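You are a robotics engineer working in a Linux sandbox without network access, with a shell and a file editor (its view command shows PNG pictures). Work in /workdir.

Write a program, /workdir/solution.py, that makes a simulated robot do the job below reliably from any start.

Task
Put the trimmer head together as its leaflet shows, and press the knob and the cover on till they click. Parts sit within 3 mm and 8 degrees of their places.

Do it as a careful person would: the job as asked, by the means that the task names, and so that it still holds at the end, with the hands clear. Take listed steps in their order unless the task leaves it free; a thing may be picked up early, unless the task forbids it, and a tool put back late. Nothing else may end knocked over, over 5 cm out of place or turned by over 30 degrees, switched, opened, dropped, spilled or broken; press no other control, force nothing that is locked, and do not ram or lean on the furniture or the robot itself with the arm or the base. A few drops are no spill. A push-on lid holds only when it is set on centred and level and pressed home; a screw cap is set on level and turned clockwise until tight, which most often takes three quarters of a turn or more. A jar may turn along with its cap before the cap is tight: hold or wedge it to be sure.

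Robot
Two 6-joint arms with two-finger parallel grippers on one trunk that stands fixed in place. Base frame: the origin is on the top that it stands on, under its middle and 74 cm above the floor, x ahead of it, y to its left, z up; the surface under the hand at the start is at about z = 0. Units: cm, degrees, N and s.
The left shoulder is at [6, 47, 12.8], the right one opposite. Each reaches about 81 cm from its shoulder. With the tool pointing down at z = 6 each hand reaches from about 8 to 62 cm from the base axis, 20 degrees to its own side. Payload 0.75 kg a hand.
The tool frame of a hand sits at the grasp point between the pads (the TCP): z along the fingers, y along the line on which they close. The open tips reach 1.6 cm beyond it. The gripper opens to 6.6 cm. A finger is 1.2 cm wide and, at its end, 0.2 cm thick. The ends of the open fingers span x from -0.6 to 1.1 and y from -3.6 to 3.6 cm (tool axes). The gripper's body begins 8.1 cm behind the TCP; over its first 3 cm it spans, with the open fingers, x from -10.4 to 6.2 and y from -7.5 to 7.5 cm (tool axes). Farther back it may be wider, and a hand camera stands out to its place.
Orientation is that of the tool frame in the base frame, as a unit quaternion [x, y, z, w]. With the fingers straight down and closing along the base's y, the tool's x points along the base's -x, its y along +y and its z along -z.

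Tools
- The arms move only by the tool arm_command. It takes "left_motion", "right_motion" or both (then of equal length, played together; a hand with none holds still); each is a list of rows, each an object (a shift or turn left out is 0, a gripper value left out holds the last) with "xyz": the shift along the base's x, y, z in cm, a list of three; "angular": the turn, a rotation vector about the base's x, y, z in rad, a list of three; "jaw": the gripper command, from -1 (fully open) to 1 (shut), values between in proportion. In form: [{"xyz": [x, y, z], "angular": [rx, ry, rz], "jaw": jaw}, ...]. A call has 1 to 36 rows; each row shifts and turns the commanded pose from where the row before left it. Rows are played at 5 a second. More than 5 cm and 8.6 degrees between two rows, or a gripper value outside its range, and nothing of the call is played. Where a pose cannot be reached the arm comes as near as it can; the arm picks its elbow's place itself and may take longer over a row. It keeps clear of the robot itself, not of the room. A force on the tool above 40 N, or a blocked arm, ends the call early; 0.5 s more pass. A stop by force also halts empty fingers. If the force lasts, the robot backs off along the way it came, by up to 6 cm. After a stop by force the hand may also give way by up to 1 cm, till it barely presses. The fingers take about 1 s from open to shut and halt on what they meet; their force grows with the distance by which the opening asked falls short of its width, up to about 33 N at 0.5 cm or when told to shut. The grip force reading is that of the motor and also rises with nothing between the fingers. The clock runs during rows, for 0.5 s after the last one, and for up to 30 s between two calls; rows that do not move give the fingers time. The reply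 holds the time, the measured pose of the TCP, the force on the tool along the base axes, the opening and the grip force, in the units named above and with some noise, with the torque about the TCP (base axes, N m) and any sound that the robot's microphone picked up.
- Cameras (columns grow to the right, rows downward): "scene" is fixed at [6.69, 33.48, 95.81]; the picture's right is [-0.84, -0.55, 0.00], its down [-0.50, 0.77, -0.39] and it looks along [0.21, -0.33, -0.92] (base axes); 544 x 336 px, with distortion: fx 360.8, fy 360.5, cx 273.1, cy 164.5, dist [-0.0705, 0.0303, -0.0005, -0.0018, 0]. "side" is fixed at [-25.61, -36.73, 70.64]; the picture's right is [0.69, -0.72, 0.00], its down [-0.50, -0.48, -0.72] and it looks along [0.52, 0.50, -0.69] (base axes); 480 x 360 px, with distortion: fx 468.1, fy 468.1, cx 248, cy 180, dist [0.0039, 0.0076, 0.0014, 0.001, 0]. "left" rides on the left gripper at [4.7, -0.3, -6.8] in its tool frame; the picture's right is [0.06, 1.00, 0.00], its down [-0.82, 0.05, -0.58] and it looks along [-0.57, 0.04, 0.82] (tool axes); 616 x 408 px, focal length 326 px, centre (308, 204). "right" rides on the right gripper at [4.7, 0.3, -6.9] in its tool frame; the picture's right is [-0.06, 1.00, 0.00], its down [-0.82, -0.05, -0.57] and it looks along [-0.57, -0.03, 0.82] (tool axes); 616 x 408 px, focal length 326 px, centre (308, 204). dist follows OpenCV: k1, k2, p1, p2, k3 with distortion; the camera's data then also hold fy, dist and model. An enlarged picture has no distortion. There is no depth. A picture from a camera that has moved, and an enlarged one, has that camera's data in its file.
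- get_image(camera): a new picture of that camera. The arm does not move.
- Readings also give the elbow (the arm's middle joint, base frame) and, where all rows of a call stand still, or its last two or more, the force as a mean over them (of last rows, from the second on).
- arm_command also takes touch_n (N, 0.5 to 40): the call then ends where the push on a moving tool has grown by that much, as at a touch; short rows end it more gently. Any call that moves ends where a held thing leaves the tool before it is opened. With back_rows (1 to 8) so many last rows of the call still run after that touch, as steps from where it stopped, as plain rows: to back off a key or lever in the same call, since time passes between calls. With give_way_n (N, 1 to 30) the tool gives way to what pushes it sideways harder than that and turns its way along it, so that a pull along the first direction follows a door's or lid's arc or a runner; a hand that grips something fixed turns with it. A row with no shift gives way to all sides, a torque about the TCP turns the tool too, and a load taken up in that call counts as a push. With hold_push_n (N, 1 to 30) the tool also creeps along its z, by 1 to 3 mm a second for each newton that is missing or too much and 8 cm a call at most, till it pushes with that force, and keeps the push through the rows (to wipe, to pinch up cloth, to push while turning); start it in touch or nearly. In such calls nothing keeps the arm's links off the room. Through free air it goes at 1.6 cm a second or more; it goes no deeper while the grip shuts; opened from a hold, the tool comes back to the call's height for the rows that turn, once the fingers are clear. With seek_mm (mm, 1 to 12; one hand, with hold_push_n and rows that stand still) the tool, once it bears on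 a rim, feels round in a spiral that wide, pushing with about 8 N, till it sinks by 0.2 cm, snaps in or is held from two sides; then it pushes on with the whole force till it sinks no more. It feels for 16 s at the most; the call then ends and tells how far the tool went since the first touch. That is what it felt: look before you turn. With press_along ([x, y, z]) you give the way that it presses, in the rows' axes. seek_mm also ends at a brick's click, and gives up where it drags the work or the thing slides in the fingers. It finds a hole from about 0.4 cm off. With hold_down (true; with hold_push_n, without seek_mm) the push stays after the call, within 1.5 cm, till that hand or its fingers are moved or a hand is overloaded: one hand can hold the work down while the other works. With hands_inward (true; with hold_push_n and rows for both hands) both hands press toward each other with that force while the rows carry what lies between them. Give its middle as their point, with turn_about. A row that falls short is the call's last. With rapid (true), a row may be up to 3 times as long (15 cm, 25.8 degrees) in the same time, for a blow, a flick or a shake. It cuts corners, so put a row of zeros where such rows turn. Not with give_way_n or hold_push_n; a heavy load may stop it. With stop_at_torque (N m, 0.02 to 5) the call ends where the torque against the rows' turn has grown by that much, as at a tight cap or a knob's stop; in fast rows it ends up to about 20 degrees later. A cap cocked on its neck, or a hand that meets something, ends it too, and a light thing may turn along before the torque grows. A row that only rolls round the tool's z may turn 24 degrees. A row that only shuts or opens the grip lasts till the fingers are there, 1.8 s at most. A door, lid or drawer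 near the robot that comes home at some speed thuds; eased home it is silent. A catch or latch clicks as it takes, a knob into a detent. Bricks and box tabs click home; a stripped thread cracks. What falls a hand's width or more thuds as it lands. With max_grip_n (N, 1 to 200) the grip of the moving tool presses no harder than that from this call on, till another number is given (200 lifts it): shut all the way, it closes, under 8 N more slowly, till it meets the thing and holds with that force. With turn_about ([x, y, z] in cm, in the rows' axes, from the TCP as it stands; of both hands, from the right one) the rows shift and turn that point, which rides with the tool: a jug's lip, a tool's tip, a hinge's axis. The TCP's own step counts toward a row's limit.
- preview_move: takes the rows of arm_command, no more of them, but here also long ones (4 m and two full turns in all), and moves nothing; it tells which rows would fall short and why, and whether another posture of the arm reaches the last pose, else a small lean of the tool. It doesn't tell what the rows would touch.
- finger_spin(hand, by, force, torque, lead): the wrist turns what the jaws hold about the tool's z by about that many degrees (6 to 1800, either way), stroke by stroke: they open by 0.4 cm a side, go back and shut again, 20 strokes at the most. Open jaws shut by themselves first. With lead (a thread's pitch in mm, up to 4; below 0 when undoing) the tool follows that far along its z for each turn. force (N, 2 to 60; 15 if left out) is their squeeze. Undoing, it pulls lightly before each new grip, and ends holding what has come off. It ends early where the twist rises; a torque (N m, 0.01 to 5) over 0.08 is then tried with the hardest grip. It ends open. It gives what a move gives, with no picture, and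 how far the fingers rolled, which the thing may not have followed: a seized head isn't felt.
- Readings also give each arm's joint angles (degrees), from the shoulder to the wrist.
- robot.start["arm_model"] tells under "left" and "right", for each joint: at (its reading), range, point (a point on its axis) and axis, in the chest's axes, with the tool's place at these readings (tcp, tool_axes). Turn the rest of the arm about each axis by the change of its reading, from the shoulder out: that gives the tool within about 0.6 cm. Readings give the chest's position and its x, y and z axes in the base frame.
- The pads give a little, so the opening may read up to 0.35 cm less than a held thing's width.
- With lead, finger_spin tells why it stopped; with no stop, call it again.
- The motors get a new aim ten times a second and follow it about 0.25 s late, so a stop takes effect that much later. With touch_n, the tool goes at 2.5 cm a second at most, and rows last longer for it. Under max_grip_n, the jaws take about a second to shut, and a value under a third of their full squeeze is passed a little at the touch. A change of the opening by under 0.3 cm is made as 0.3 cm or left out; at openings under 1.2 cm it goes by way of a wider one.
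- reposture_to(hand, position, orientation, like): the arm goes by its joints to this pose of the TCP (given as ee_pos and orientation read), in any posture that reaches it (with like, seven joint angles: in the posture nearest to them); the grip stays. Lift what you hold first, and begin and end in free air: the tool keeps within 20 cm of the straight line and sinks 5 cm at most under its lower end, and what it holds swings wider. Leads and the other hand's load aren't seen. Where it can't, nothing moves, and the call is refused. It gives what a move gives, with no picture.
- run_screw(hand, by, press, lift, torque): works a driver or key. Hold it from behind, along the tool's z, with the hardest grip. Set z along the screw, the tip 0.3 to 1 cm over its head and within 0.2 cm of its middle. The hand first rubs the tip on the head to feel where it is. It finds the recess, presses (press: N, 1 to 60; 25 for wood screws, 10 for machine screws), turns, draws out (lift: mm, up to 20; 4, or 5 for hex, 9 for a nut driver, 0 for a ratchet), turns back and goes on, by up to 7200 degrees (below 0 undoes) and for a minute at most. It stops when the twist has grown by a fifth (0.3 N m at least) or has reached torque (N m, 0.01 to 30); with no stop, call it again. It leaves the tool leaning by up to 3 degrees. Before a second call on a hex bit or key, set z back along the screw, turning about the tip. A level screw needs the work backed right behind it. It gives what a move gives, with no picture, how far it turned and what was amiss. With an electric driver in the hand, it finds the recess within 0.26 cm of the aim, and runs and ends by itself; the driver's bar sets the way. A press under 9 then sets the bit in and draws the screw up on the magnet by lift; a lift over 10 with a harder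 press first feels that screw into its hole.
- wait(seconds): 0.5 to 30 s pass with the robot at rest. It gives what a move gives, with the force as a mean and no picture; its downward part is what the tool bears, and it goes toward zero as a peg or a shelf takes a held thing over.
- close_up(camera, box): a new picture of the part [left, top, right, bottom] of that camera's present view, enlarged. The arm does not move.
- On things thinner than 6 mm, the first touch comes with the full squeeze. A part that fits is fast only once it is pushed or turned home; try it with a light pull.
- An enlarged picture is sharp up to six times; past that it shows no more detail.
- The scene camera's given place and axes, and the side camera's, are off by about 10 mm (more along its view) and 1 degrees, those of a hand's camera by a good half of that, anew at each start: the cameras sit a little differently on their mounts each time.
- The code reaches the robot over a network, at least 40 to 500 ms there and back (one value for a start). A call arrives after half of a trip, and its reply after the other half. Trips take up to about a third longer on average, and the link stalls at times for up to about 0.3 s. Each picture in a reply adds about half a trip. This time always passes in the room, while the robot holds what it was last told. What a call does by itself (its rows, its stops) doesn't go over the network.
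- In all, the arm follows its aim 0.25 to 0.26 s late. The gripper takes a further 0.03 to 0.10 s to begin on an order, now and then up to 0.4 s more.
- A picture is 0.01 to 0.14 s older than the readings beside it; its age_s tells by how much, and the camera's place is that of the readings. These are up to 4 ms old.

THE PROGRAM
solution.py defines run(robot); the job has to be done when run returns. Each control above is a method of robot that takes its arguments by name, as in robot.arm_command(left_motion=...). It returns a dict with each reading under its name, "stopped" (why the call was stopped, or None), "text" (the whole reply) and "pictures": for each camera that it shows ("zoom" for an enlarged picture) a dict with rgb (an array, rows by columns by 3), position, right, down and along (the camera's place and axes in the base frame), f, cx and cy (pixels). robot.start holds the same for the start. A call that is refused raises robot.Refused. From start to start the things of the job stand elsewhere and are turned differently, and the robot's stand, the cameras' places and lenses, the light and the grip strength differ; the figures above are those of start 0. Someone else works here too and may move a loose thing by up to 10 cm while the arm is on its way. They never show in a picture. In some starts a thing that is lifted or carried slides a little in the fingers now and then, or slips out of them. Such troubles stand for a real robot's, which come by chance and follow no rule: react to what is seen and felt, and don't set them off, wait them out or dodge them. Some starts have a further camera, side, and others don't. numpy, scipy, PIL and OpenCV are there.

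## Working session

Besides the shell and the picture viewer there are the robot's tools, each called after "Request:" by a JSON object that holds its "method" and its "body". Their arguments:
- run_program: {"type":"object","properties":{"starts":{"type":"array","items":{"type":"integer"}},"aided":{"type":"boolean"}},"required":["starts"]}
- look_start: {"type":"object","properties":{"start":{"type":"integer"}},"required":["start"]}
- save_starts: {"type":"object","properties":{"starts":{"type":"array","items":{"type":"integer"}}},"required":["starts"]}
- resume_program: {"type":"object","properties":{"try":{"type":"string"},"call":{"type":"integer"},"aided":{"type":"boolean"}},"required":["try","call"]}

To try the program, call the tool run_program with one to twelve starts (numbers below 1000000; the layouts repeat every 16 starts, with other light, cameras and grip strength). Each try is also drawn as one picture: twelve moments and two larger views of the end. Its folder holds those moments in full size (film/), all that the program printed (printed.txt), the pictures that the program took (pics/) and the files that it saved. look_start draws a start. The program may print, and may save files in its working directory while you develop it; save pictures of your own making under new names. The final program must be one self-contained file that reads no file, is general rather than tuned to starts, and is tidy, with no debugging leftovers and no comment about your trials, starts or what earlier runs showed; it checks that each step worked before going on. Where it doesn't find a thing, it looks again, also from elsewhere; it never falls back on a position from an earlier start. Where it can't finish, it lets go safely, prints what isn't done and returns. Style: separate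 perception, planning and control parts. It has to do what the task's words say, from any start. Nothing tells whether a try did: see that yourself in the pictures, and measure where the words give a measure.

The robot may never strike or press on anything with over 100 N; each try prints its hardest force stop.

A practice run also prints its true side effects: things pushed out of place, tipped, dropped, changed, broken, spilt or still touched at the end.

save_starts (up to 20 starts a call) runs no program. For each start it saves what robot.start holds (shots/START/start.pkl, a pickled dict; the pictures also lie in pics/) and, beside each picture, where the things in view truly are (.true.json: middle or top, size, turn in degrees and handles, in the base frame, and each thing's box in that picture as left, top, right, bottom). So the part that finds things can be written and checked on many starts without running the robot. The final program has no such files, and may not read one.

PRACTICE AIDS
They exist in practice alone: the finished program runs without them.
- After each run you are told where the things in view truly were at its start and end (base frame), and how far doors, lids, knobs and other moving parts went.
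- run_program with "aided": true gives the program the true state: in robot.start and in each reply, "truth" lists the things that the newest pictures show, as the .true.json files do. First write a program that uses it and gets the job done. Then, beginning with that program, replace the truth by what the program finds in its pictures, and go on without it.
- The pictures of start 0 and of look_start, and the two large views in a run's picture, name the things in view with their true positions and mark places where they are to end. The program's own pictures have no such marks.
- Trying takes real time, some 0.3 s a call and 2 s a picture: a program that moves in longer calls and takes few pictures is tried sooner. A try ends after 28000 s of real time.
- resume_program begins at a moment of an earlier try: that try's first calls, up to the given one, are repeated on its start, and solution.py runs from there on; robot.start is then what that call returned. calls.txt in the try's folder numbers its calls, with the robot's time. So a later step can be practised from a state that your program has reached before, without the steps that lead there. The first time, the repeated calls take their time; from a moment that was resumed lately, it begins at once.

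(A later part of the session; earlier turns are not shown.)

```bash
cd /workdir && wc -l src/*.py && cat src/h_bench.py src/i_arm.py
```

```text
  107 src/a_geom.py
   81 src/b_shape.py
  220 src/c_parts.py
  227 src/d_fit.py
   68 src/e_chain.py
  100 src/f_survey.py
  191 src/g_sight.py
  259 src/h_bench.py
  170 src/i_arm.py
  235 src/j_scout.py
  227 src/k_job.py
 1885 total


# ----------------------------------------------------------------------------
# Planning
# ----------------------------------------------------------------------------

class Part:
    """A part that lies loose at `rest`, sits in the housing at `seat`, or, with neither, is held or yet to be found."""

    def __init__(self, kind, housing=None):
        self.kind, self.housing = kind, housing
        self.rest = self.seat = self.last = None
        self.searches = 0

    def lies(self, place):
        """Notes where it rests, and takes it to stand flat on the top if it nearly does."""
        flat = tilt_of(place) < 1.6 * DEG and abs(place[2, 3]) < 0.2
        self.rest, self.seat = upright(*place[:2, 3], 0, yaw_of(place)) if flat else place, None
        self.last, self.searches = apply(place, self.kind.middle), 0

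    @property
    def place(self):
        if self.seat is None:
            return self.rest
        return None if self.housing.rest is None else self.housing.rest @ self.seat


class Bench:
    """What is known of the things on the bench."""

    POST = np.array([(0, 6, 0, 10), (0, 3.5, 0, 80)], float)
    ARM_BASE = np.array([(0, 10.3, 0, 2.5), (0, 6.5, 0, 18)], float)

    def __init__(self, shoulders):
        self.housing = Part(HOUSING)
        self.parts = [self.housing] + [Part(kind, self.housing) for kind, _ in STEPS]
        self.fixtures = [(np.eye(4), self.POST)] + [(upright(*at[:2]), self.ARM_BASE) for at in shoulders]
        self.leaflet, self.bumps = None, np.zeros((0, 2))

    @property
    def seated(self):
        return [part for part in self.parts if part.seat is not None]

    @property
    def missing(self):
        return [part for part in self.parts if part.seat is None and part.rest is None]

    def loose(self, kind):
        return [part for part in self.parts if part.kind is kind and part.rest is not None]

    def steps_left(self):
        return [(kind, seat) for kind, seat in STEPS
                if not any(part.kind is kind and norm(part.seat[:2, 3] - seat[:2, 3]) < 2 for part in self.seated)]

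    def shape_of(self, part):
        """A part's shape, the housing's together with all that sits in it."""
        if part is not self.housing:
            return part.kind.shape
        shape = Shape()
        for kind, place in [(HOUSING, np.eye(4))] + [(other.kind, other.seat) for other in self.seated]:
            shape.add(kind.shape, place)
        return shape

    def others(self, part):
        """The parts in known places, less this one and what sits in it."""
        return [other for other in self.parts if other.place is not None and other is not part
                and not (part is self.housing and other.seat is not None)]

    def around(self, point, part=None):
        """The kinds and poses of the other parts near a point."""
        return [(other.kind, other.place) for other in self.others(part) if norm(other.place[:3, 3] - point) < 16]

    def vacant(self, point, eye):
        """Whether an eye sees a point of the top rather than something that is known."""
        line = point + np.outer(np.arange(0, 45, 1.5), unit(eye[:3, 3] - point))
        return self.gaps(line)[1:].min() > 0.5

    def gaps(self, points, skip=None):
        """How far each point is from the top, the leaflet and each other thing: a row for each thing."""
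        rows = [points[:, 2]]
        if self.leaflet is not None:
            x, y, z = apply(inv(self.leaflet), points).T
            rows.append(np.max([(LEAFLET_SLOPE * z - x) / np.hypot(1, LEAFLET_SLOPE), np.abs(y) - LEAFLET_HALF_WIDTH,
                                z - LEAFLET_HEIGHT, x - 20], axis=0) - 0.7)
        for place, bulk in self.fixtures + [(part.place, part.kind.bulk) for part in self.others(skip)]:
            x, y, z = apply(inv(place), points).T[:, :, None]
            inner, outer, foot, top = bulk.T
            across = np.maximum(np.where(inner > 0, inner - np.hypot(x, y), -np.inf), np.hypot(x, y) - outer)
            along = np.maximum(foot - z, z - top)
            outside = np.hypot(np.maximum(across, 0), np.maximum(along, 0))
            rows.append((outside + np.minimum(np.maximum(across, along), 0)).min(1))
        return np.array(rows)


def hand_down(yaw, lean=(0, 0)):
    """The tool's axes with the fingers down, turned by yaw, and then leant about the base's x and y."""
    return rot([*lean, 0]) @ rot(UP * yaw) @ np.diag([-1.0, 1, -1])


def ranked(options):
    """Options of the form (cost, ...), the cheapest first and without the impossible ones."""
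    return sorted((option for option in options if np.isfinite(option[0])), key=lambda option: option[0])


class Planner:
    """Chooses arms, grasps, viewpoints and ways that the arms can reach and that keep clear of things."""

    RELAY = 7.0

    def __init__(self, bench, arms):
        self.bench, self.arms = bench, arms

    def cost(self, arm, tool, hull, skip=None, rise=0.0, room=0.1):
        """How awkward a pose is, from which the tool must be able to rise by `rise`."""
        angles = arm.angles_for(tool) if lean_of(tool) < 62 * DEG else None
        above = arm.angles_for(raised(tool, rise)) if rise and angles is not None else angles
        if above is None:
            return np.inf
        gaps = self.bench.gaps(apply(tool, hull), skip).min(1)
        if gaps.min() < room:
            return np.inf
        stretch = max(0.0, 45 * DEG - above[2]) / (12 * DEG)
        return ((lean_of(tool) / 0.22) ** 2 + (angles[5] / 1.8) ** 2 + stretch ** 2
                + 1.5 * (np.maximum(room + 1.8 - gaps[1:], 0) ** 2).sum())

    def outlooks(self, arm, point, distance, slant=25 * DEG, room=2.5, sways=(0,)):
        """Poses in which the hand's camera sees a point from a distance, `slant` off the tool's axis."""
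        out = point[:2] - arm.chain.shoulder[:2]
        bearing = np.arctan2(out[1], out[0])
        ray = np.array([-np.sin(slant), 0, np.cos(slant)])
        hull, options = hand_hull(WIDEST), []
        for yaw, reach, sway in itertools.product(np.arange(-150, 151, 30), (-20, 0, 15, 30, 45), sways):
            turn = hand_down(bearing + yaw * DEG, polar(reach * DEG, bearing - np.pi / 2) + polar(sway * DEG, bearing))
            tool = pose(point - turn @ (arm.calibration.mount[:3, 3] + distance * ray), turn)
            oblique = np.arccos(-(turn @ ray)[2])
            options.append((self.cost(arm, tool, hull, room=room) + (oblique / 0.4) ** 2, tool))
        return ranked(options)

    def outlook(self, point, distances, arms=None, **how):
        """The best arm and pose for a look at a point, from the first distance that allows one."""
        for distance in distances:
            for _, arm, tool in ranked((cost, arm, tool) for arm in arms or self.arms
                                       for cost, tool in self.outlooks(arm, point, distance, **how)[:1]):
                return arm, tool
        return None, None

    def picks(self, part):
        """Each arm's best pose for each grasp of a loose part."""
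        options, rise = [], part.kind.height / 2 + 2
        for arm, grasp in itertools.product(self.arms, part.kind.grasps):
            hull = hand_hull(grasp.opening)
            tools = [part.rest @ alike @ inv(grasp.hold) for alike in part.kind.alike]
            options += ranked((self.cost(arm, tool, hull, part, rise), arm, grasp, tool) for tool in tools)[:2]
        return ranked(options)

    def seating(self, arm, kind, hold, width, seat):
        """The cost of fitting a part that is held like this, and its best pose in the housing's frame."""
        hull, options = hand_hull(width), []
        for alike in kind.alike:
            tools = [self.bench.housing.rest @ seat @ alike @ upright(0, 0, 0, turn) @ inv(hold)
                     for turn in {min(kind.turns), max(kind.turns)}]
            if lean_of(tools[0]) < 22 * DEG:
                cost = max(self.cost(arm, tool, hull, rise=kind.entry + 2.5, room=0.05) for tool in tools)
                options.append((cost, seat @ alike))
        return (ranked(options) or [(np.inf, None)])[0]

    def fitters(self, kind, seat):
        """The arms that can fit a part well, and the most that fitting it may cost before a relay is better."""
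        level = [grasp for grasp in kind.grasps if lean_of(grasp.hold) < 21 * DEG]
        costs = [min(self.seating(arm, kind, grasp.hold, grasp.width, seat)[0] for grasp in level) for arm in self.arms]
        most = min(costs) + self.RELAY
        return [arm for arm, cost in zip(self.arms, costs) if cost < most - 1], most

    def stagings(self, part, fitters):
        """Free places on the bench that one of these arms reaches with ease, the best first."""
        x, y = (axis.ravel() for axis in np.meshgrid(np.arange(12, 50, 1.5), np.arange(-36, 36.1, 1.5)))
        spots = lifted(np.column_stack([x, y]), 1.0)
        free = self.bench.gaps(spots, part)[1:].min(0)
        if len(self.bench.bumps):
            free = np.minimum(free, np.linalg.norm(spots[:, None, :2] - self.bench.bumps, axis=2).min(1) + 1)
        free -= part.kind.radius
        extent = 5.0 if part.kind is HOUSING else 0.0
        strain = np.min([self.strain(arm, spots, extent) for arm in fitters], axis=0)
        costs = strain + np.maximum(4.5 - free, 0) ** 2 + np.linalg.norm(spots - self.bench.housing.last, axis=1) / 15
        return [(cost, spot[:2]) for cost, spot in ranked(zip(np.where(free > 1.5, costs, np.inf), spots))]

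    @staticmethod
    def strain(arm, spots, extent):
        out = spots[:, :2] - arm.chain.shoulder[:2]
        reach = np.linalg.norm(out, axis=1)
        swing = np.abs(np.arctan2(out[:, 1], out[:, 0])) + extent / reach
        beyond = np.max([reach + extent - 51, 28 - reach + extent, (swing - 66 * DEG) * reach, 0 * reach], axis=0)
        return np.where(beyond < 6, (beyond / 3) ** 2, np.inf)

    def staging(self, arm, part, hold, opening, fitters, keep_off=0.0):
        """Where a held part can be stood upright for one of these arms to take it on; None if nowhere."""
        hull, options = hand_hull(opening), []
        stands = [spin @ alike for spin in spins(12) for alike in part.kind.alike if alike[0, 0] > 0.999]
        steep = min(lean_of(stand @ inv(hold)) for stand in stands) - 35 * DEG
        reached = [option for option in self.stagings(part, fitters)
                   if norm(option[1] - arm.chain.shoulder[:2]) < 58 + 20 * np.sin(steep + 35 * DEG)
                   and norm(option[1] - self.bench.housing.last[:2]) >= keep_off]
        for cost, spot in reached[:60:2]:
            for stand in stands:
                place = upright(*spot) @ stand
                if steep > 0:
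                    place = self.tipped(part.kind, place, place @ inv(hold), min(steep, 18 * DEG))
                options.append((cost + self.cost(arm, place @ inv(hold), hull, part, 2.5), place))
        return (ranked(options) or [(np.inf, None)])[0][1]

    def refuge(self, arm):
        """Where to put a load down again: where it was taken from, if that is still fit for it."""
        load, housing = arm.load, self.bench.housing
        hull, home = hand_hull(load.width + 1.4), upright(*load.origin[:2, 3])
        keep_off = load.part.kind.radius + HOUSING.radius + (10.5 if housing.rest is None else 1)
        if norm(home[:2, 3] - housing.last[:2]) > keep_off:
            places = [home @ spin @ inv(home) @ load.origin for spin in spins(12)]
            for _, place in ranked((self.cost(arm, place @ inv(load.hold), hull, rise=2), place) for place in places):
                return place
        return self.staging(arm, load.part, load.hold, load.width + 1.4, [arm], keep_off)

    @staticmethod
    def tipped(kind, place, tool, angle):
        """A part's pose on the edge of its foot, tipped so that the tool leans less."""
        tipped = pose(place[:3, 3], rot(unit(np.cross(tool[:3, 2], -UP)) * angle) @ place[:3, :3])
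        return raised(tipped, -apply(tipped, kind.hull)[:, 2].min())

    def routes(self, part, seat, fitters, most):
        """The picks of a part from which it can go on, to its seat or else by way of a staging place."""
        options = []
        for cost, arm, grasp, tool in self.picks(part):
            onward = np.inf if seat is None else self.seating(arm, part.kind, grasp.hold, grasp.width, seat)[0]
            options.append((cost + min(onward, most), arm, grasp, tool, onward < most))
        for _, arm, grasp, tool, direct in ranked(options):
            if direct or self.staging(arm, part, grasp.hold, grasp.opening, fitters) is not None:
                yield arm, grasp, tool, direct

    def way(self, arm, goal, hull, skip=None):
        """The joint angles at the corners of the lowest way to a pose that keeps its distance from all things."""
        def gaps(angles):
            return self.bench.gaps(apply(arm.calibration.tool(angles), hull), skip).min(1)

        def above(angles, height):
            tool = arm.calibration.tool(angles)
            rise = height - apply(tool, hull)[:, 2].min()
            inward = unit((arm.chain.shoulder - tool[:3, 3]) * (1, 1, 0))
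            higher = (arm.angles_for(pose(UP * rise + inward * back) @ tool) for back in range(20) if rise > 0.3)
            return next((other for other in higher if other is not None), angles)

        start, end = arm.angles, arm.calibration.angles(goal)
        need, options = np.minimum(np.minimum(gaps(start), gaps(end)), 2.0) - 0.2, []
        for height in (0, 3.5, 5, 6.5, 8.5, 11, 15, 20, 28):
            corners = [start, above(start, height), above(end, height), end]
            path = [angles for a, b in zip(corners, corners[1:]) for angles in arm.between(a, b, 1.8)]
            options.append((max((need - gaps(angles)).max() for angles in path), corners))
            if options[-1][0] <= 0:
                break
        corners = ranked(options)[0][1]
        return [b for a, b in zip(corners, corners[1:]) if b is not a]


# ----------------------------------------------------------------------------
# Control
# ----------------------------------------------------------------------------

class Setback(Exception):
    """Something went otherwise than planned; the job looks again and goes on."""


class Blocked(Setback):
    """An arm met something, or couldn't go where it was sent."""


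class Stuck(Exception):
    """The job can't go on."""


class Load:
    """A part in the fingers, with its pose in the tool's frame and the place that it was taken from."""

    def __init__(self, part, hold, width):
        self.part, self.hold, self.width, self.origin = part, hold, width, part.rest


class Arm:
    """Moves one arm so that its tool truly gets where it should, in spite of the joints' friction."""

    LAG = np.radians([0.27, 0.52, 0.3, 0, 0, 0])
    GRAIN = np.radians([0.2, 0.25, 0.25, 0, 0, 0])
    STIFFNESS = np.array([4300, 26500, 22700, 1040, 3700, 1040])
    LOW, HIGH = np.radians([-74, -60, 26, -80, 20, -160]), np.radians([74, 67, 168, 80, 122, 160])
    FLICK = np.radians([0, 0, 0, 0, 0, 1.5])

    def __init__(self, robot, side):
        self.robot, self.side, self.chain = robot, side, Chain(robot.start, side)
        self.take(robot.start)
        self.bias, self.sounds, self.refused, self.load = np.zeros(6), [], [], None
        self.aim = self.angles + self.sag(self.angles)
        tool = self.chain.at(self.aim)
        if lean_of(tool) < 3 * DEG:
            self.aim = self.chain.solve(pose(tool[:3, 3], hand_down(yaw_of(tool[:3, :3] @ hand_down(0)))))
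        told = Picture(robot.start["pictures"][side]).told
        self.calibration = Calibration(self.chain, inv(self.chain.at(self.angles)) @ told)

    def take(self, reply):
        self.reply, self.angles = reply, self.chain.read(reply, self.side)
        self.opening = reply[self.side + "_gripper_width"]

    @property
    def tool(self):
        return self.calibration.tool(self.angles)

    def hull(self, opening=None):
        """Points all over the hand and what it holds, in the tool's frame."""
        hand = hand_hull(max(self.opening, opening or 0))
        return hand if self.load is None else np.vstack([hand, apply(self.load.hold, self.load.part.kind.hull)])

    def sag(self, angles):
        """How far the aim must lie above the joints to bear the arm's weight."""
        reach = 30.6 * np.sin(angles[1] + 0.195) + 30 * np.sin(angles[1] + angles[2])
        return self.bias + np.radians([0, -0.021 * reach, -0.5, 0, 0, 0])

    def angles_for(self, tool):
        """The joint angles for a pose, if it lies well within the arm's range."""
        angles = self.calibration.angles(tool)
        if angles is None or (angles < self.LOW).any() or (angles > self.HIGH).any():
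            return None
        return None if any(np.abs(angles - other).max() < 8 * DEG for other in self.refused) else angles

    def between(self, a, b, pace, easing=False):
        """Joint angles from a to b, with the wrist going steadily round the shoulder."""
        chain, zeros = self.chain, self.calibration.zeros
        x, y, z = np.transpose([apply(chain.at(angles + zeros), chain.wrist) - chain.shoulder for angles in (a, b)])
        first, last = np.column_stack([np.hypot(x, y), np.arctan2(y, x), z])
        length = max(norm((last - first) * (1, first[0], 1)), norm(gap(chain.at(a), chain.at(b))[:3]))
        count = int((1.3 if easing else 1) * max(length / pace, np.abs(b - a).max() / 0.13)) + 1
        shares, path = np.arange(1, count + 1) / count, []
        for share in np.sin(shares * np.pi / 2) if easing else shares:
            blend, (radius, bearing, height) = a + share * (b - a), first + share * (last - first)
            turn = chain.at(blend + zeros)[:3, :3]
            angles = chain.solve(pose(chain.shoulder + np.r_[polar(radius, bearing), height] - turn @ chain.wrist, turn))
            path.append(blend if angles is None else blend + wrap(angles - zeros - blend))
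        return path

    def play(self, aims, opening=None, **options):
        """Sends joint aims as rows."""
        rows = []
        for aim in aims:
            step = gap(self.chain.at(self.aim), self.chain.at(aim))
            pieces = int(max(norm(step[:3]) / 4.9, norm(step[3:]) / 0.145)) + 1
            rows += [{"xyz": (step[:3] / pieces).tolist(), "angular": (step[3:] / pieces).tolist()}] * pieces
            self.aim = aim
        if opening is not None:
            rows[0] = dict(rows[0], jaw=float(np.clip(1 - 2 * opening / WIDEST, -1, 1)))
        for first in range(0, len(rows), 36):
            self.take(self.robot.arm_command(**{self.side + "_motion": rows[first:first + 36]}, **options))
            self.sounds += re.findall(r"heard: (.*)", self.reply["text"])
            if self.load and self.opening < self.load.width - 0.4:
                self.lose()
            if self.reply["stopped"] or "out of reach" in self.reply["text"]:
                self.aim = self.angles + self.sag(self.angles)
                raise Blocked(f"the {self.side} arm stopped: {self.reply['stopped'] or 'out of reach'}")

    def lose(self):
        """Notes that the load has left the fingers."""
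        load, self.load = self.load, None
        load.part.last, load.part.searches = apply(self.tool, TIP), 1
        self.aim = self.angles + self.sag(self.angles)
        raise Setback(f"the {load.part.kind.name} slipped out of the fingers")

    def follow(self, path, opening=None, free=True):
        """Takes the joints along a path, each led by as much as its friction holds it back.

        In free air, what they then miss goes into the bias.
        """
        steps = np.diff([self.angles, *path], axis=0)
        ways = np.sign(steps) * (np.abs(steps).sum(0) > self.GRAIN)
        aims = [angles + self.sag(angles) + self.LAG * way for angles, way in zip(path, ways)]
        self.play(aims + [aims[-1] + self.FLICK, aims[-1]], opening)
        if free:
            gain = np.r_[0.5 * np.abs(ways[-1, :3]), 0.3, 0.3, 0.3]
            self.bias = np.clip(self.bias + gain * np.clip(path[-1] - self.angles, -DEG, DEG), -1.5 * DEG, 1.5 * DEG)

    def travel(self, corners, pace=3.5, opening=None, free=True):
        legs = zip([self.angles] + corners, corners)
        self.follow([angles for a, b in legs for angles in self.between(a, b, pace, easing=True)], opening, free)

    def solve(self, target):
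        angles = self.calibration.angles(target)
        if angles is None:
            raise Setback(f"a pose is beyond the {self.side} arm")
        return angles

    def go(self, target, pace, opening=None, free=True):
        self.travel([self.solve(target)], pace, opening, free)

    def rise(self, height, pace=0.8):
        """Goes straight up, or as nearly so as the arm's length allows."""
        inward = unit((self.chain.shoulder - self.tool[:3, 3]) * (1, 1, 0))
        targets = [pose(height * (UP + inward * back)) @ self.tool for back in np.arange(0, 1.5, 0.1)]
        self.go(next((target for target in targets if self.angles_for(target) is not None), targets[0]), pace)

    def trimmed(self, target, point):
        """Angles for a pose, with the wrist making up for steps too small for the large joints."""
        goal = self.solve(target)
        stuck = np.where(np.abs(goal - self.angles) > self.GRAIN, 0, self.angles - goal)
        jacobian = self.chain.jacobian(goal, point)[[0, 1, 5]]
        return goal + stuck - np.r_[0, 0, 0, np.linalg.lstsq(jacobian[:, 3:], jacobian @ stuck, rcond=None)[0]]

    def miss(self, target, point=TIP):
        return apply(target, point) - apply(self.tool, point)

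    def settle(self, target, point=TIP, within=0.1, height=0.25, tries=8, free=True):
        """Corrects till a point of the tool is where the pose has it."""
        for _ in range(tries):
            miss = self.miss(target, point)
            if norm(miss[:2]) < within and abs(miss[2]) < height:
                break
            self.follow([self.trimmed(target, point)] * 2, free=free)

    def press(self, target, point, force):
        """Pushes straight down at a point of the tool, by aiming each joint beyond the pose as its spring needs."""
        angles = self.solve(target)
        torques = -force * self.chain.jacobian(angles, point)[2]
        aim = angles + self.sag(angles) + torques / self.STIFFNESS + self.LAG * np.clip(torques / 50, -1, 1)
        self.play([self.aim + share * (aim - self.aim) for share in (0.34, 0.67, 1, 1)])

    def jaws(self, opening, force=200):
        self.play([self.aim] * 6, opening, max_grip_n=force)
```

```bash
cd /workdir && cat src/k_job.py
```

```text
class Job:
    """Puts the trimmer head together step by step, and takes up a step again when it goes wrong."""

    PECKS = [(0, 0), (0, 0), (0, 0.06), (0, -0.06), (0.06, 0), (-0.06, 0), (0.05, 0.1), (-0.05, -0.1), (-0.1, 0.05), (0.1, -0.05)]
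    PUSHES = (8, 14, 19, 24, 28, 32)
    GRIP, PATIENCE = 15, 24

    def __init__(self, robot):
        self.robot, self.scout = robot, Scout(robot)
        self.arms, self.bench, self.planner = self.scout.arms, self.scout.bench, self.scout.planner

    def run(self):
        troubled = False
        for _ in range(self.PATIENCE):
            try:
                if troubled:
                    self.recover()
                if not self.scout.calibrated:
                    self.scout.prepare()
                while self.bench.steps_left():
                    self.advance()
                break
            except (Setback, self.robot.Refused) as setback:
                print("Taking a step up again:", setback)
                troubled = True
            except Stuck as reason:
                print("Giving up:", reason)
                break
        self.withdraw()
        left = [kind.name for kind, _ in self.bench.steps_left()]
        print("Not fitted: " + ", ".join(left) if left else "The trimmer head is together.")

    def advance(self):
        """Fits the next part, or moves it or the housing to where it can be fitted."""
        bench, planner = self.bench, self.planner
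        if self.scout.seek():
            return
        kind, seat = bench.steps_left()[0]
        if bench.housing.rest is None or not bench.loose(kind):
            raise Stuck(f"the {kind.name if bench.housing.rest is not None else 'housing'} is nowhere to be seen")
        fitters, most = planner.fitters(kind, seat)
        if not fitters:
            part, seat, fitters = bench.housing, None, self.arms
        else:
            part = min(bench.loose(kind), key=lambda part: min(norm(part.last - arm.chain.shoulder) for arm in fitters))
        route = next(planner.routes(part, seat, fitters, most), None)
        if route is None or not route[3]:
            self.scout.overview()
            route = next(planner.routes(part, seat, fitters, most), None)
        if route is None:
            part.rest = None
            raise Setback(f"there is no way to take the {part.kind.name}")
        arm, grasp, tool, direct = route
        self.take(arm, part, grasp, tool)
        if direct:
            part.seat = self.fit(arm, seat)
            if not self.scout.sits(arm, part):
                part.seat, part.searches = None, 1
                raise Setback(f"the {kind.name} is not in its seat")
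        else:
            self.put(arm, planner.staging(arm, part, arm.load.hold, grasp.opening, fitters))

    def take(self, arm, part, grasp, tool):
        """Grasps a loose part and lifts it."""
        def look(doubt):
            if not self.scout.measure(Sight(arm), part, doubt):
                part.rest = None
                raise Setback(f"the {kind.name} is not where it was")
            return min((part.rest @ alike @ inv(grasp.hold) for alike in kind.alike), key=lambda other: norm(gap(tool, other)))

        kind = part.kind
        clear = apply(part.rest, kind.hull)[:, 2].max() + 1.0 - apply(tool, TIP)[2]
        for back in (7, 4, 2):
            far = raised(tool, clear) @ pose(-back * UP)
            if np.isfinite(self.planner.cost(arm, far, hand_hull(WIDEST), part, room=1.0)):
                self.scout.move(arm, far, WIDEST)
                tool = look(1.5)
                break
        self.scout.move(arm, raised(tool, clear), grasp.opening, pace=2.0)
        arm.settle(raised(tool, clear), within=0.15)
        tool = look(0.8)
        arm.go(tool, 0.7)
        arm.settle(tool)
        look(0.4)
        arm.jaws(0, self.GRIP)
        if abs(arm.opening - grasp.width + 0.1) > 0.35 or not self.scout.measure(Sight(arm), part, 0.5):
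            part.rest = None
            raise Setback(f"the {kind.name} is not in the fingers as it should be")
        arm.load, part.rest = Load(part, inv(arm.tool) @ part.rest, arm.opening), None
        self.lift(arm)

    def lift(self, arm, least=1.5):
        """Takes the hand straight up, till it and its load are clear of the housing."""
        points, housing = apply(arm.tool, arm.hull()), self.bench.housing
        over = np.linalg.norm(points[:, :2] - housing.last[:2], axis=1) < HOUSING.radius + 0.5
        top = max([HOUSING.height] + [part.seat[2, 3] + part.kind.height for part in self.bench.seated])
        arm.rise(max(least, top + 1 - points[over, 2].min(initial=np.inf)))

    def watch(self, arm, doubt):
        """Looks at what the hand holds and, given how far off it may be, at the housing."""
        sight, housing = Sight(arm), self.bench.housing
        if not self.scout.measure_hold(sight, arm.load):
            raise Setback(f"the {arm.load.part.kind.name} is not seen in the fingers")
        if self.scout.measure(sight, housing, doubt, arm.load) is False:
            housing.rest = None
            raise Setback("the housing is not where it was")

    def peer(self, arm, above):
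        """Looks at the housing from above it, or from beside that pose if the load is so wide as to hide it."""
        if arm.load.part.kind.radius > 3:
            asides = [above @ pose(polar(8.5, angle * DEG).tolist() + [0]) for angle in (90, -90, 60, -60)]
            options = ranked((self.planner.cost(arm, aside, arm.hull(), room=1) + norm(gap(arm.tool, aside)[:3]) / 4, aside)
                             for aside in asides)
            if options:
                self.scout.move(arm, options[0][1], pace=2.5)
                return self.watch(arm, 1.2)
        self.scout.move(arm, above, pace=2.5)
        self.watch(arm, 1.2)

    def fit(self, arm, seat):
        """Sets the held part into the housing and lets go; gives its pose there."""
        def goal(rise, turn=0.0, shift=(0, 0)):
            return self.bench.housing.rest @ pose((*shift, rise)) @ seat @ upright(0, 0, 0, turn) @ inv(load.hold)

        def height():
            return (arm.tool @ load.hold)[2, 3] - seat[2, 3]

        def sink(shift):
            turns, free = list(kind.turns), True
            while turns:
                before = height()
                if free:
                    arm.go(goal(max(before - 0.45, -0.2), turns[0], shift), 0.15, free=False)
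                else:
                    arm.press(goal(before, turns[0], shift), load.hold[:3, 3], 3.5)
                if height() < 0.25:
                    return turns[0]
                free = before - height() > 0.15
                turns = turns if free else turns[1:]
            return None

        load, kind, first = arm.load, arm.load.part.kind, arm.load.part.kind.turns[0]
        seat = self.planner.seating(arm, kind, load.hold, load.width, seat)[1]
        if seat is None:
            raise Setback(f"the {kind.name} can't be fitted as it is held")
        for attempt, shift in enumerate(self.PECKS):
            if attempt == 0 or kind.radius > 3 and attempt % 2 == 0:
                self.peer(arm, goal(kind.entry + 2.5, first))
                self.scout.move(arm, goal(kind.entry + 2.5, first), pace=2.5)
            arm.go(goal(kind.entry + 0.7, first), 0.6)
            arm.settle(goal(kind.entry + 0.7, first), load.hold[:3, 3])
            self.watch(arm, 0.5)
            arm.go(goal(kind.entry + 0.25, first, shift), 0.3)
            arm.settle(goal(kind.entry + 0.25, first, shift), load.hold[:3, 3], 0.04, 0.15, 10)
            turn = sink(shift)
            if turn is None and height() < kind.entry / 2 and not kind.clicks:
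                self.regrip(arm)
                turn = sink(shift)
            if turn is not None:
                self.watch(arm, 0.5)
                if height() < 0.35 and self.push_home(arm, lambda: goal(height(), turn)):
                    self.let_go(arm)
                    return seat @ upright(0, 0, 0, turn)
            arm.go(raised(arm.tool, kind.entry + 0.5 - height()), 0.4, free=False)
        raise Setback(f"the {kind.name} does not go in")

    def regrip(self, arm):
        """Lets a part that is jammed half way in find its own way for a moment."""
        load, arm.load = arm.load, None
        arm.jaws(load.width + 0.5)
        arm.load = load
        arm.jaws(0, self.GRIP)
        self.watch(arm, 0.5)

    def push_home(self, arm, here):
        """Presses the held part down, a snap fit till it clicks; tells whether that worked."""
        load, heard = arm.load, len(arm.sounds)
        if load.part.kind.clicks:
            arm.jaws(0)
        for force in self.PUSHES if load.part.kind.clicks else (3,):
            arm.press(here(), load.hold[:3, 3], force)
            if len(arm.sounds) > heard:
                break
        arm.press(here(), load.hold[:3, 3], 0)
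        return len(arm.sounds) > heard or not load.part.kind.clicks

    def let_go(self, arm):
        load, arm.load = arm.load, None
        place = arm.tool @ load.hold
        load.part.last = apply(place, load.part.kind.middle)
        arm.jaws(min(load.width + 1.4, WIDEST))
        arm.rise(load.part.kind.highest(place) + 1.2 - apply(arm.tool, TIP)[2])

    def put(self, arm, place):
        """Stands the held part on the bench."""
        load = arm.load
        if place is None:
            place = load.part.kind.resting(load.origin[:3, 3], (arm.tool @ load.hold)[:3, :3])
        self.scout.move(arm, raised(place, 1.5) @ inv(load.hold), pace=2.5)
        self.scout.measure_hold(Sight(arm), load)
        arm.go(raised(place, 0.4) @ inv(load.hold), 0.5)
        arm.go(raised(place, -0.25) @ inv(load.hold), 0.2, free=False)
        self.let_go(arm)

    def recover(self):
        """Gets the hands clear and empty."""
        for arm in self.arms:
            arm.jaws(0 if arm.load else min(arm.opening + 1.4, WIDEST), self.GRIP)
            if arm.load:
                self.lift(arm)
                self.put(arm, self.planner.refuge(arm))
            elif self.bench.housing.last is not None and apply(arm.tool, TIP)[2] < 9:
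                self.lift(arm, 3)

    def withdraw(self):
        """Lets go of what is still held, and takes the hands away."""
        for action in [self.recover] * any(arm.load for arm in self.arms) + [partial(self.scout.park, arm) for arm in self.arms]:
            try:
                action()
            except (Setback, self.robot.Refused) as setback:
                print("Could not withdraw:", setback)


def run(robot):
    Job(robot).run()
```

```bash
cd /workdir && cat src/j_scout.py src/e_chain.py
```

```text
class Scout:
    """Takes the cameras to where they can find the parts, and keeps the bench's record up to date."""

    GRID = [(x, y * side, 1.0) for x, y in [(28, 0), (30, 22), (42, 0), (14, 12), (44, 24), (16, 32), (30, 42), (4, 24), (54, 12),
                                            (48, 44)] for side in (1, -1)]
    DISTANCES = [(32, 26, 20, 40), (27, 33, 21, 40), (22, 28, 36)]

    def __init__(self, robot):
        self.robot = robot
        self.arms = [Arm(robot, side) for side in ("left", "right")]
        self.bench = Bench([arm.chain.shoulder for arm in self.arms])
        self.planner = Planner(self.bench, self.arms)
        self.survey = Survey([arm.calibration for arm in self.arms])
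        self.fixed = [camera for camera in ("scene", "side") if camera in robot.start["pictures"]]
        self.charts, self.calibrated = [], False

    def park(self, arm):
        goal = pose(np.r_[arm.chain.shoulder[:2] + (22, 0), 28], hand_down(0))
        if norm(gap(arm.tool, goal)[:3]) > 5:
            arm.travel(self.planner.way(arm, goal, arm.hull()))

    def move(self, arm, goal, opening=None, skip=None, pace=3.5):
        for other in self.arms:
            if other is not arm:
                self.park(other)
        corners = self.planner.way(arm, goal, arm.hull(opening), skip)
        try:
            arm.travel(corners, pace, opening)
        except Blocked:
            arm.refused.append(corners[-1])
            raise

    def look_at(self, point, distances, arms=None, **how):
        """A sight of a point from the best place that an arm reaches, or None."""
        arm, tool = self.planner.outlook(point, distances, arms, **how)
        if arm is None:
            return None
        self.move(arm, tool, WIDEST)
        return Sight(arm)

    def overview(self):
        """Looks at the bench with the fixed cameras, the arms out of their way."""
        for arm in self.arms:
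            self.park(arm)
        pictures = [Picture(self.robot.get_image(camera=camera)["pictures"][camera]) for camera in self.fixed]
        self.charts = [Chart(picture, picture.told) for picture in pictures]
        self.bench.bumps = self.charts[0].bumps()

    def patches(self, chart, colour):
        return [point for point in chart.patches(colour) if self.bench.vacant(point, chart.eye)]

    def leads(self, parts):
        """Points to look at for missing parts: where they last were, where their colours show, then everywhere."""
        yield from [part.last * (1, 1, 0) + UP for part in parts if part.last is not None]
        if all(part.place is not None for part in parts):
            return
        self.overview()
        for rank in range(6):
            for chart, colour in itertools.product(self.charts, dict.fromkeys(part.kind.colour for part in parts)):
                if any(part.rest is None and part.kind.colour == colour for part in parts):
                    yield from self.patches(chart, colour)[rank:rank + 1]
        yield from np.array(self.GRID)

    def sweep(self, parts, distances, arms=None):
        """Sights of one lead after another, till these parts are found."""
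        sights = []
        for point in self.leads(parts):
            if all(part.place is not None for part in parts):
                return
            ring = point + lifted(polar(5.0, np.arange(8) * np.pi / 4), 0)
            if not any(sight.shows(ring).all() and norm(point - sight.eye[:3, 3]) < 42 for sight in sights):
                sight = self.look_at(point, distances, arms, slant=15 * DEG)
                if sight:
                    sights.append(sight)
                    yield sight

    def prepare(self):
        """Finds the leaflet and the housing, and learns from the housing how the arms' readings err."""
        for arm in self.arms:
            self.survey.add(arm.calibration, None, Sight(arm).fit_fingers())
        self.overview()
        self.bench.leaflet = find_leaflet(self.charts)
        first = self.spot_housing()
        arms = sorted(self.arms, key=lambda arm: arm.side != first.side)
        stays = [self.calibrate(arm, 5) for arm in arms]
        for arm in arms:
            if self.survey.merge(*stays[-2:]):
                break
            stays.append(self.calibrate(arm, 2))
        self.bench.housing.lies(stays[-1].level)
        self.measure_leaflet()
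        self.calibrated = True

    def spot_housing(self, arms=None):
        """Finds the housing with a camera whose pose is known but roughly, and gives the sight that showed it."""
        housing = self.bench.housing
        housing.rest = None
        for distances in self.DISTANCES:
            for sight in self.sweep([housing], distances, arms):
                for point in self.patches(sight.chart(), HOUSING.colour)[:3]:
                    fit = self.fit_housing(sight, upright(*point[:2]), 3.0)
                    if fit:
                        housing.lies(Stay(fit.found).level)
                        return sight
        raise Stuck("the housing is nowhere to be seen")

    @staticmethod
    def fit_housing(sight, guess, doubt):
        guesses = [raised(guess, z) for z in ((-1.5, -0.5, 0.5, 1.5) if doubt > 2 else (0,))]
        fit = sight.find(HOUSING, guesses, doubt, UNKNOWN, any_turn=doubt > 2)
        return fit if fit.share > 0.62 and fit.count > 100 else None

    def calibrate(self, arm, count):
        """Looks at the housing with the wrist in postures as different as may be, and gives its latest stay."""
        housing, used, stay, views = self.bench.housing, [], None, []
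        for _ in range(count + 7):
            views = views or [(cost, tool, arm.angles_for(tool)) for distance in (19, 25, 32, 40) for cost, tool
                              in self.planner.outlooks(arm, housing.last, distance, 18 * DEG, 4, (-15, 0, 15))]
            if not views:
                break
            _, tool, angles = max(views, key=lambda view: -view[0] / 12 + min(
                [norm((view[2] - other) * (1, 1, 1, 2, 2, 0.7)) for other in used], default=0))
            used.append(angles)
            self.move(arm, tool, WIDEST)
            sight = Sight(arm)
            fit = self.fit_housing(sight, stay.place, 1.5) if stay else self.fit_housing(sight, housing.rest, 4.5)
            if fit is None:
                self.spot_housing([arm])
                stay, views, count = None, [], count + bool(stay)
                continue
            stay = stay or Stay(fit.found)
            fit.place = min((fit.place @ alike for alike in HOUSING.alike),
                            key=lambda place: norm(gap(sight.eye @ place, stay.place)[3:]))
            self.survey.add(arm.calibration, sight.angles, fit, stay)
            housing.lies(stay.level)
            count -= 1
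            if count == 0:
                return stay
        raise Setback(f"the {arm.side} hand's camera doesn't get to see the housing")

    def measure_leaflet(self):
        """Looks at the corners of the leaflet's foot from near by."""
        rough = self.bench.leaflet
        points = np.array([(44, 15, 0), (44, -15, 0)]) if rough is None else apply(
            rough, [(0, side * (LEAFLET_HALF_WIDTH - 4), 0) for side in (-1, 1)])
        sights = [self.look_at(point, (32, 38), slant=15 * DEG, room=4) for point in points]
        found = find_leaflet([sight.chart() for sight in sights if sight])
        if rough is None or found is not None and norm(found[:3, 3] - rough[:3, 3]) < 8:
            self.bench.leaflet = found

    def scan(self, sight):
        """Notes the missing parts that a sight shows on the bench."""
        bench, chart = self.bench, sight.chart()
        for colour in dict.fromkeys(part.kind.colour for part in bench.missing):
            kinds = list(dict.fromkeys(part.kind for part in bench.parts if part.kind.colour == colour))
            ring = lifted(polar(kinds[0].radius, np.arange(12) * np.pi / 6), 0)
            for point in self.patches(chart, colour)[:6]:
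                wanted = [part for part in bench.missing if part.kind in kinds]
                if not wanted or norm(point - sight.eye[:3, 3]) > 48 or sight.shows(point + ring).mean() < 0.8:
                    continue
                fit = sight.identify(point, kinds, bench.around(point), {HOUSING: bench.shape_of(bench.housing)},
                                     any(part.searches > 1 for part in wanted))
                for part in wanted:
                    if fit and fit.kind is part.kind and bench.vacant(apply(fit.found, part.kind.middle), sight.eye):
                        part.lies(fit.found)

    def rummage(self, part):
        """Looks for a missing part in and on the housing."""
        bench, housing, kind = self.bench, self.bench.housing, part.kind
        sight = self.look_at(housing.last, (21, 25, 30), slant=15 * DEG)
        if sight is None or not self.measure(sight, housing, 1.2):
            housing.rest = None
            return
        others, fits = bench.around(housing.last, part), []
        for seat in (seat for other, seat in bench.steps_left() if other is kind):
            guesses = [housing.rest @ raised(seat, z) @ spin for z in (0, kind.entry / 2, kind.entry)
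                       for spin in kind.standing((0, 0))]
            fits.append(sight.find(kind, guesses, 1.2, PROPPED, others, any_turn=True))
        for point in apply(housing.rest, lifted(polar(2.9, np.arange(8) * np.pi / 4), 1.4)) if kind.radius < 2 else ():
            fits.append(sight.identify(point, [kind], others, {}, True, floor=0.4))
        fits = [fit for fit in fits if fit and fit.share > CERTAIN and fit.count >= ENOUGH
                and all(norm(fit.found[:3, 3] - place[:3, 3]) > 0.7 or other.radius > 3 for other, place in others)]
        if fits:
            part.lies(max(fits, key=lambda fit: fit.evidence).found)

    def seek(self):
        """Looks for the missing parts that it hasn't yet given up on; tells whether there were any."""
        bench = self.bench
        parts = [part for part in bench.missing if part.searches < len(self.DISTANCES)]
        distances = self.DISTANCES[min((part.searches for part in parts), default=0)]
        for part in parts:
            part.searches += 1
            if part.searches > 1 and bench.housing.rest is not None:
                self.rummage(part)
        for sight in self.sweep(parts, distances):
            self.scan(sight)
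        return bool(parts)

    def sits(self, arm, part):
        """Tells whether a part shows in its seat."""
        housing = self.bench.housing
        for distances in ((21, 25, 30), (17, 28, 34)):
            sight = self.look_at(housing.last, distances, [arm], slant=15 * DEG)
            if sight and self.measure(sight, housing, 1.2, any_turn=True):
                fit = sight.find(part.kind, [part.place], 0.1, SEATED, self.bench.around(housing.last, part))
                off, ray = gap(part.place, fit.found), unit(housing.last - sight.eye[:3, 3])
                if fit.share > SURE and norm(np.cross(off[:3], ray)) < 0.25 and norm(off[:3]) < 0.7 and norm(off[3:5]) < 7 * DEG:
                    return True
        return False

    def measure(self, sight, part, doubt, load=None, any_turn=False):
        """Measures a resting part anew; tells whether it is still there, or gives None if it is hidden."""
        others = self.bench.around(part.last, part) + ([(load.part.kind, sight.tool @ load.hold)] if load else [])
        spread = TRACKED if part.rest[2, 3] == 0 else PROPPED
        fit = sight.find(part.kind, [part.rest], doubt, spread, others, self.bench.shape_of(part), any_turn=any_turn)
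        if fit.count < ENOUGH * (2 if part.kind is HOUSING else 1):
            return None
        if fit.share > SURE:
            part.lies(fit.found)
        return fit.share > SURE

    def measure_hold(self, sight, load):
        """Measures how a part lies in the fingers, in which it may have slid; tells whether it is still there."""
        kind, known = load.part.kind, sight.tool @ load.hold
        others = self.bench.around(known[:3, 3])
        swung = [known @ pose(turn=rot(load.hold[1, :3] * lean * DEG)) for lean in (0, -12, 12)]
        slid_fit = sight.find(kind, swung, 0.7, HELD, others)
        fit = sight.find(kind, [known], 0.05, HELD, others, picture=slid_fit.picture)
        fit = slid_fit if slid_fit.share > fit.share + 0.04 else fit
        if fit.share < SURE - 0.1:
            return False
        load.hold = inv(sight.tool) @ fit.found
        return True


class Chain:
    """One arm's six joints, as the robot describes them."""

    USED = [0, 1, 3, 4, 5, 6]

    def __init__(self, start, side):
        model = start["arm_model"][side]
        chest = pose(start["chest position"], np.transpose(start["chest axes"]))
        self.points = apply(chest, np.array(model["point"])[self.USED])
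        self.axes = unit(np.array(model["axis"])[self.USED] @ chest[:3, :3].T)
        self.tool = chest @ pose(model["tcp"], squared_up(np.transpose(model["tool_axes"])))
        self.limits = np.radians(model["range"])[self.USED]
        self.tool, self.points, self.axes = self.forward(-np.radians(model["at"])[self.USED])
        self.shoulder, self.wrist = self.points[1], apply(inv(self.tool), self.points[4])

    def forward(self, angles):
        """The tool's pose, and a point and the direction of each joint's axis."""
        link, points, axes = np.eye(4), np.zeros((6, 3)), np.zeros((6, 3))
        for k, (point, axis) in enumerate(zip(self.points, self.axes)):
            points[k], axes[k] = apply(link, point), link[:3, :3] @ axis
            turn = rot(axis * angles[k])
            link = link @ pose(point - turn @ point, turn)
        return link @ self.tool, points, axes

    def at(self, angles):
        return self.forward(angles)[0]

    def jacobian(self, angles, point=(0, 0, 0)):
        """Shift of a point of the tool, and the tool's turn, for each joint."""
        tool, points, axes = self.forward(angles)
        return np.vstack([np.cross(axes, apply(tool, point) - points).T, axes.T])

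    def solve(self, target):
        """The joint angles for a pose, with the elbow up, or None beyond the arm's length."""
        def turn_between(a, b, axis):
            return np.arctan2(np.cross(a, b) @ axis, a @ b - (a @ axis) * (b @ axis))

        goal = apply(target, self.wrist) - self.shoulder
        upper, lower = self.points[2] - self.shoulder, self.points[4] - self.points[2]
        bend = (goal @ goal - upper @ upper - lower @ lower) / (2 * norm(upper) * norm(lower))
        if abs(bend) >= 1:
            return None
        waist = turn_between(np.cross(self.axes[1], UP), goal, self.axes[0])
        elbow = np.arccos(bend) - turn_between(upper, lower, self.axes[2])
        link = rot(self.axes[0] * waist)
        stretch = upper + rot(self.axes[2] * elbow) @ lower
        shoulder = turn_between(stretch, goal @ link, self.axes[1])
        link = link @ rot(self.axes[1] * (shoulder + elbow))
        rest = link.T @ target[:3, :3] @ self.tool[:3, :3].T
        roll, across, spin = self.axes[3:]
        pitch = np.arccos(np.clip(spin @ rest @ spin, -1, 1))
        forearm = turn_between(rot(across * pitch) @ spin, rest @ spin, roll)
        rest = (rot(roll * forearm) @ rot(across * pitch)).T @ rest
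        angles = np.array([waist, shoulder, elbow, forearm, pitch, turn_between(across, rest @ across, spin)])
        return angles + np.linalg.lstsq(self.jacobian(angles), gap(self.at(angles), target), rcond=1e-3)[0]

    def agree(self, angles, tool):
        """The joint angles that agree best with rounded angles and a rounded pose of the tool."""
        weights = 1 / np.r_[[0.012] * 3, [0.06 * DEG] * 3, [0.05 * DEG] * 6]
        system = np.vstack([self.jacobian(angles), np.eye(6)]) * weights[:, None]
        miss = np.r_[gap(self.at(angles), tool), np.zeros(6)] * weights
        return angles + np.linalg.lstsq(system, miss, rcond=None)[0]

    def read(self, reply, side):
        turn = Rotation.from_quat(reply[side + "_orientation"]).as_matrix()
        return self.agree(np.radians(reply[side + "_joint angles"])[self.USED], pose(reply[side + "_ee_pos"], turn))
```

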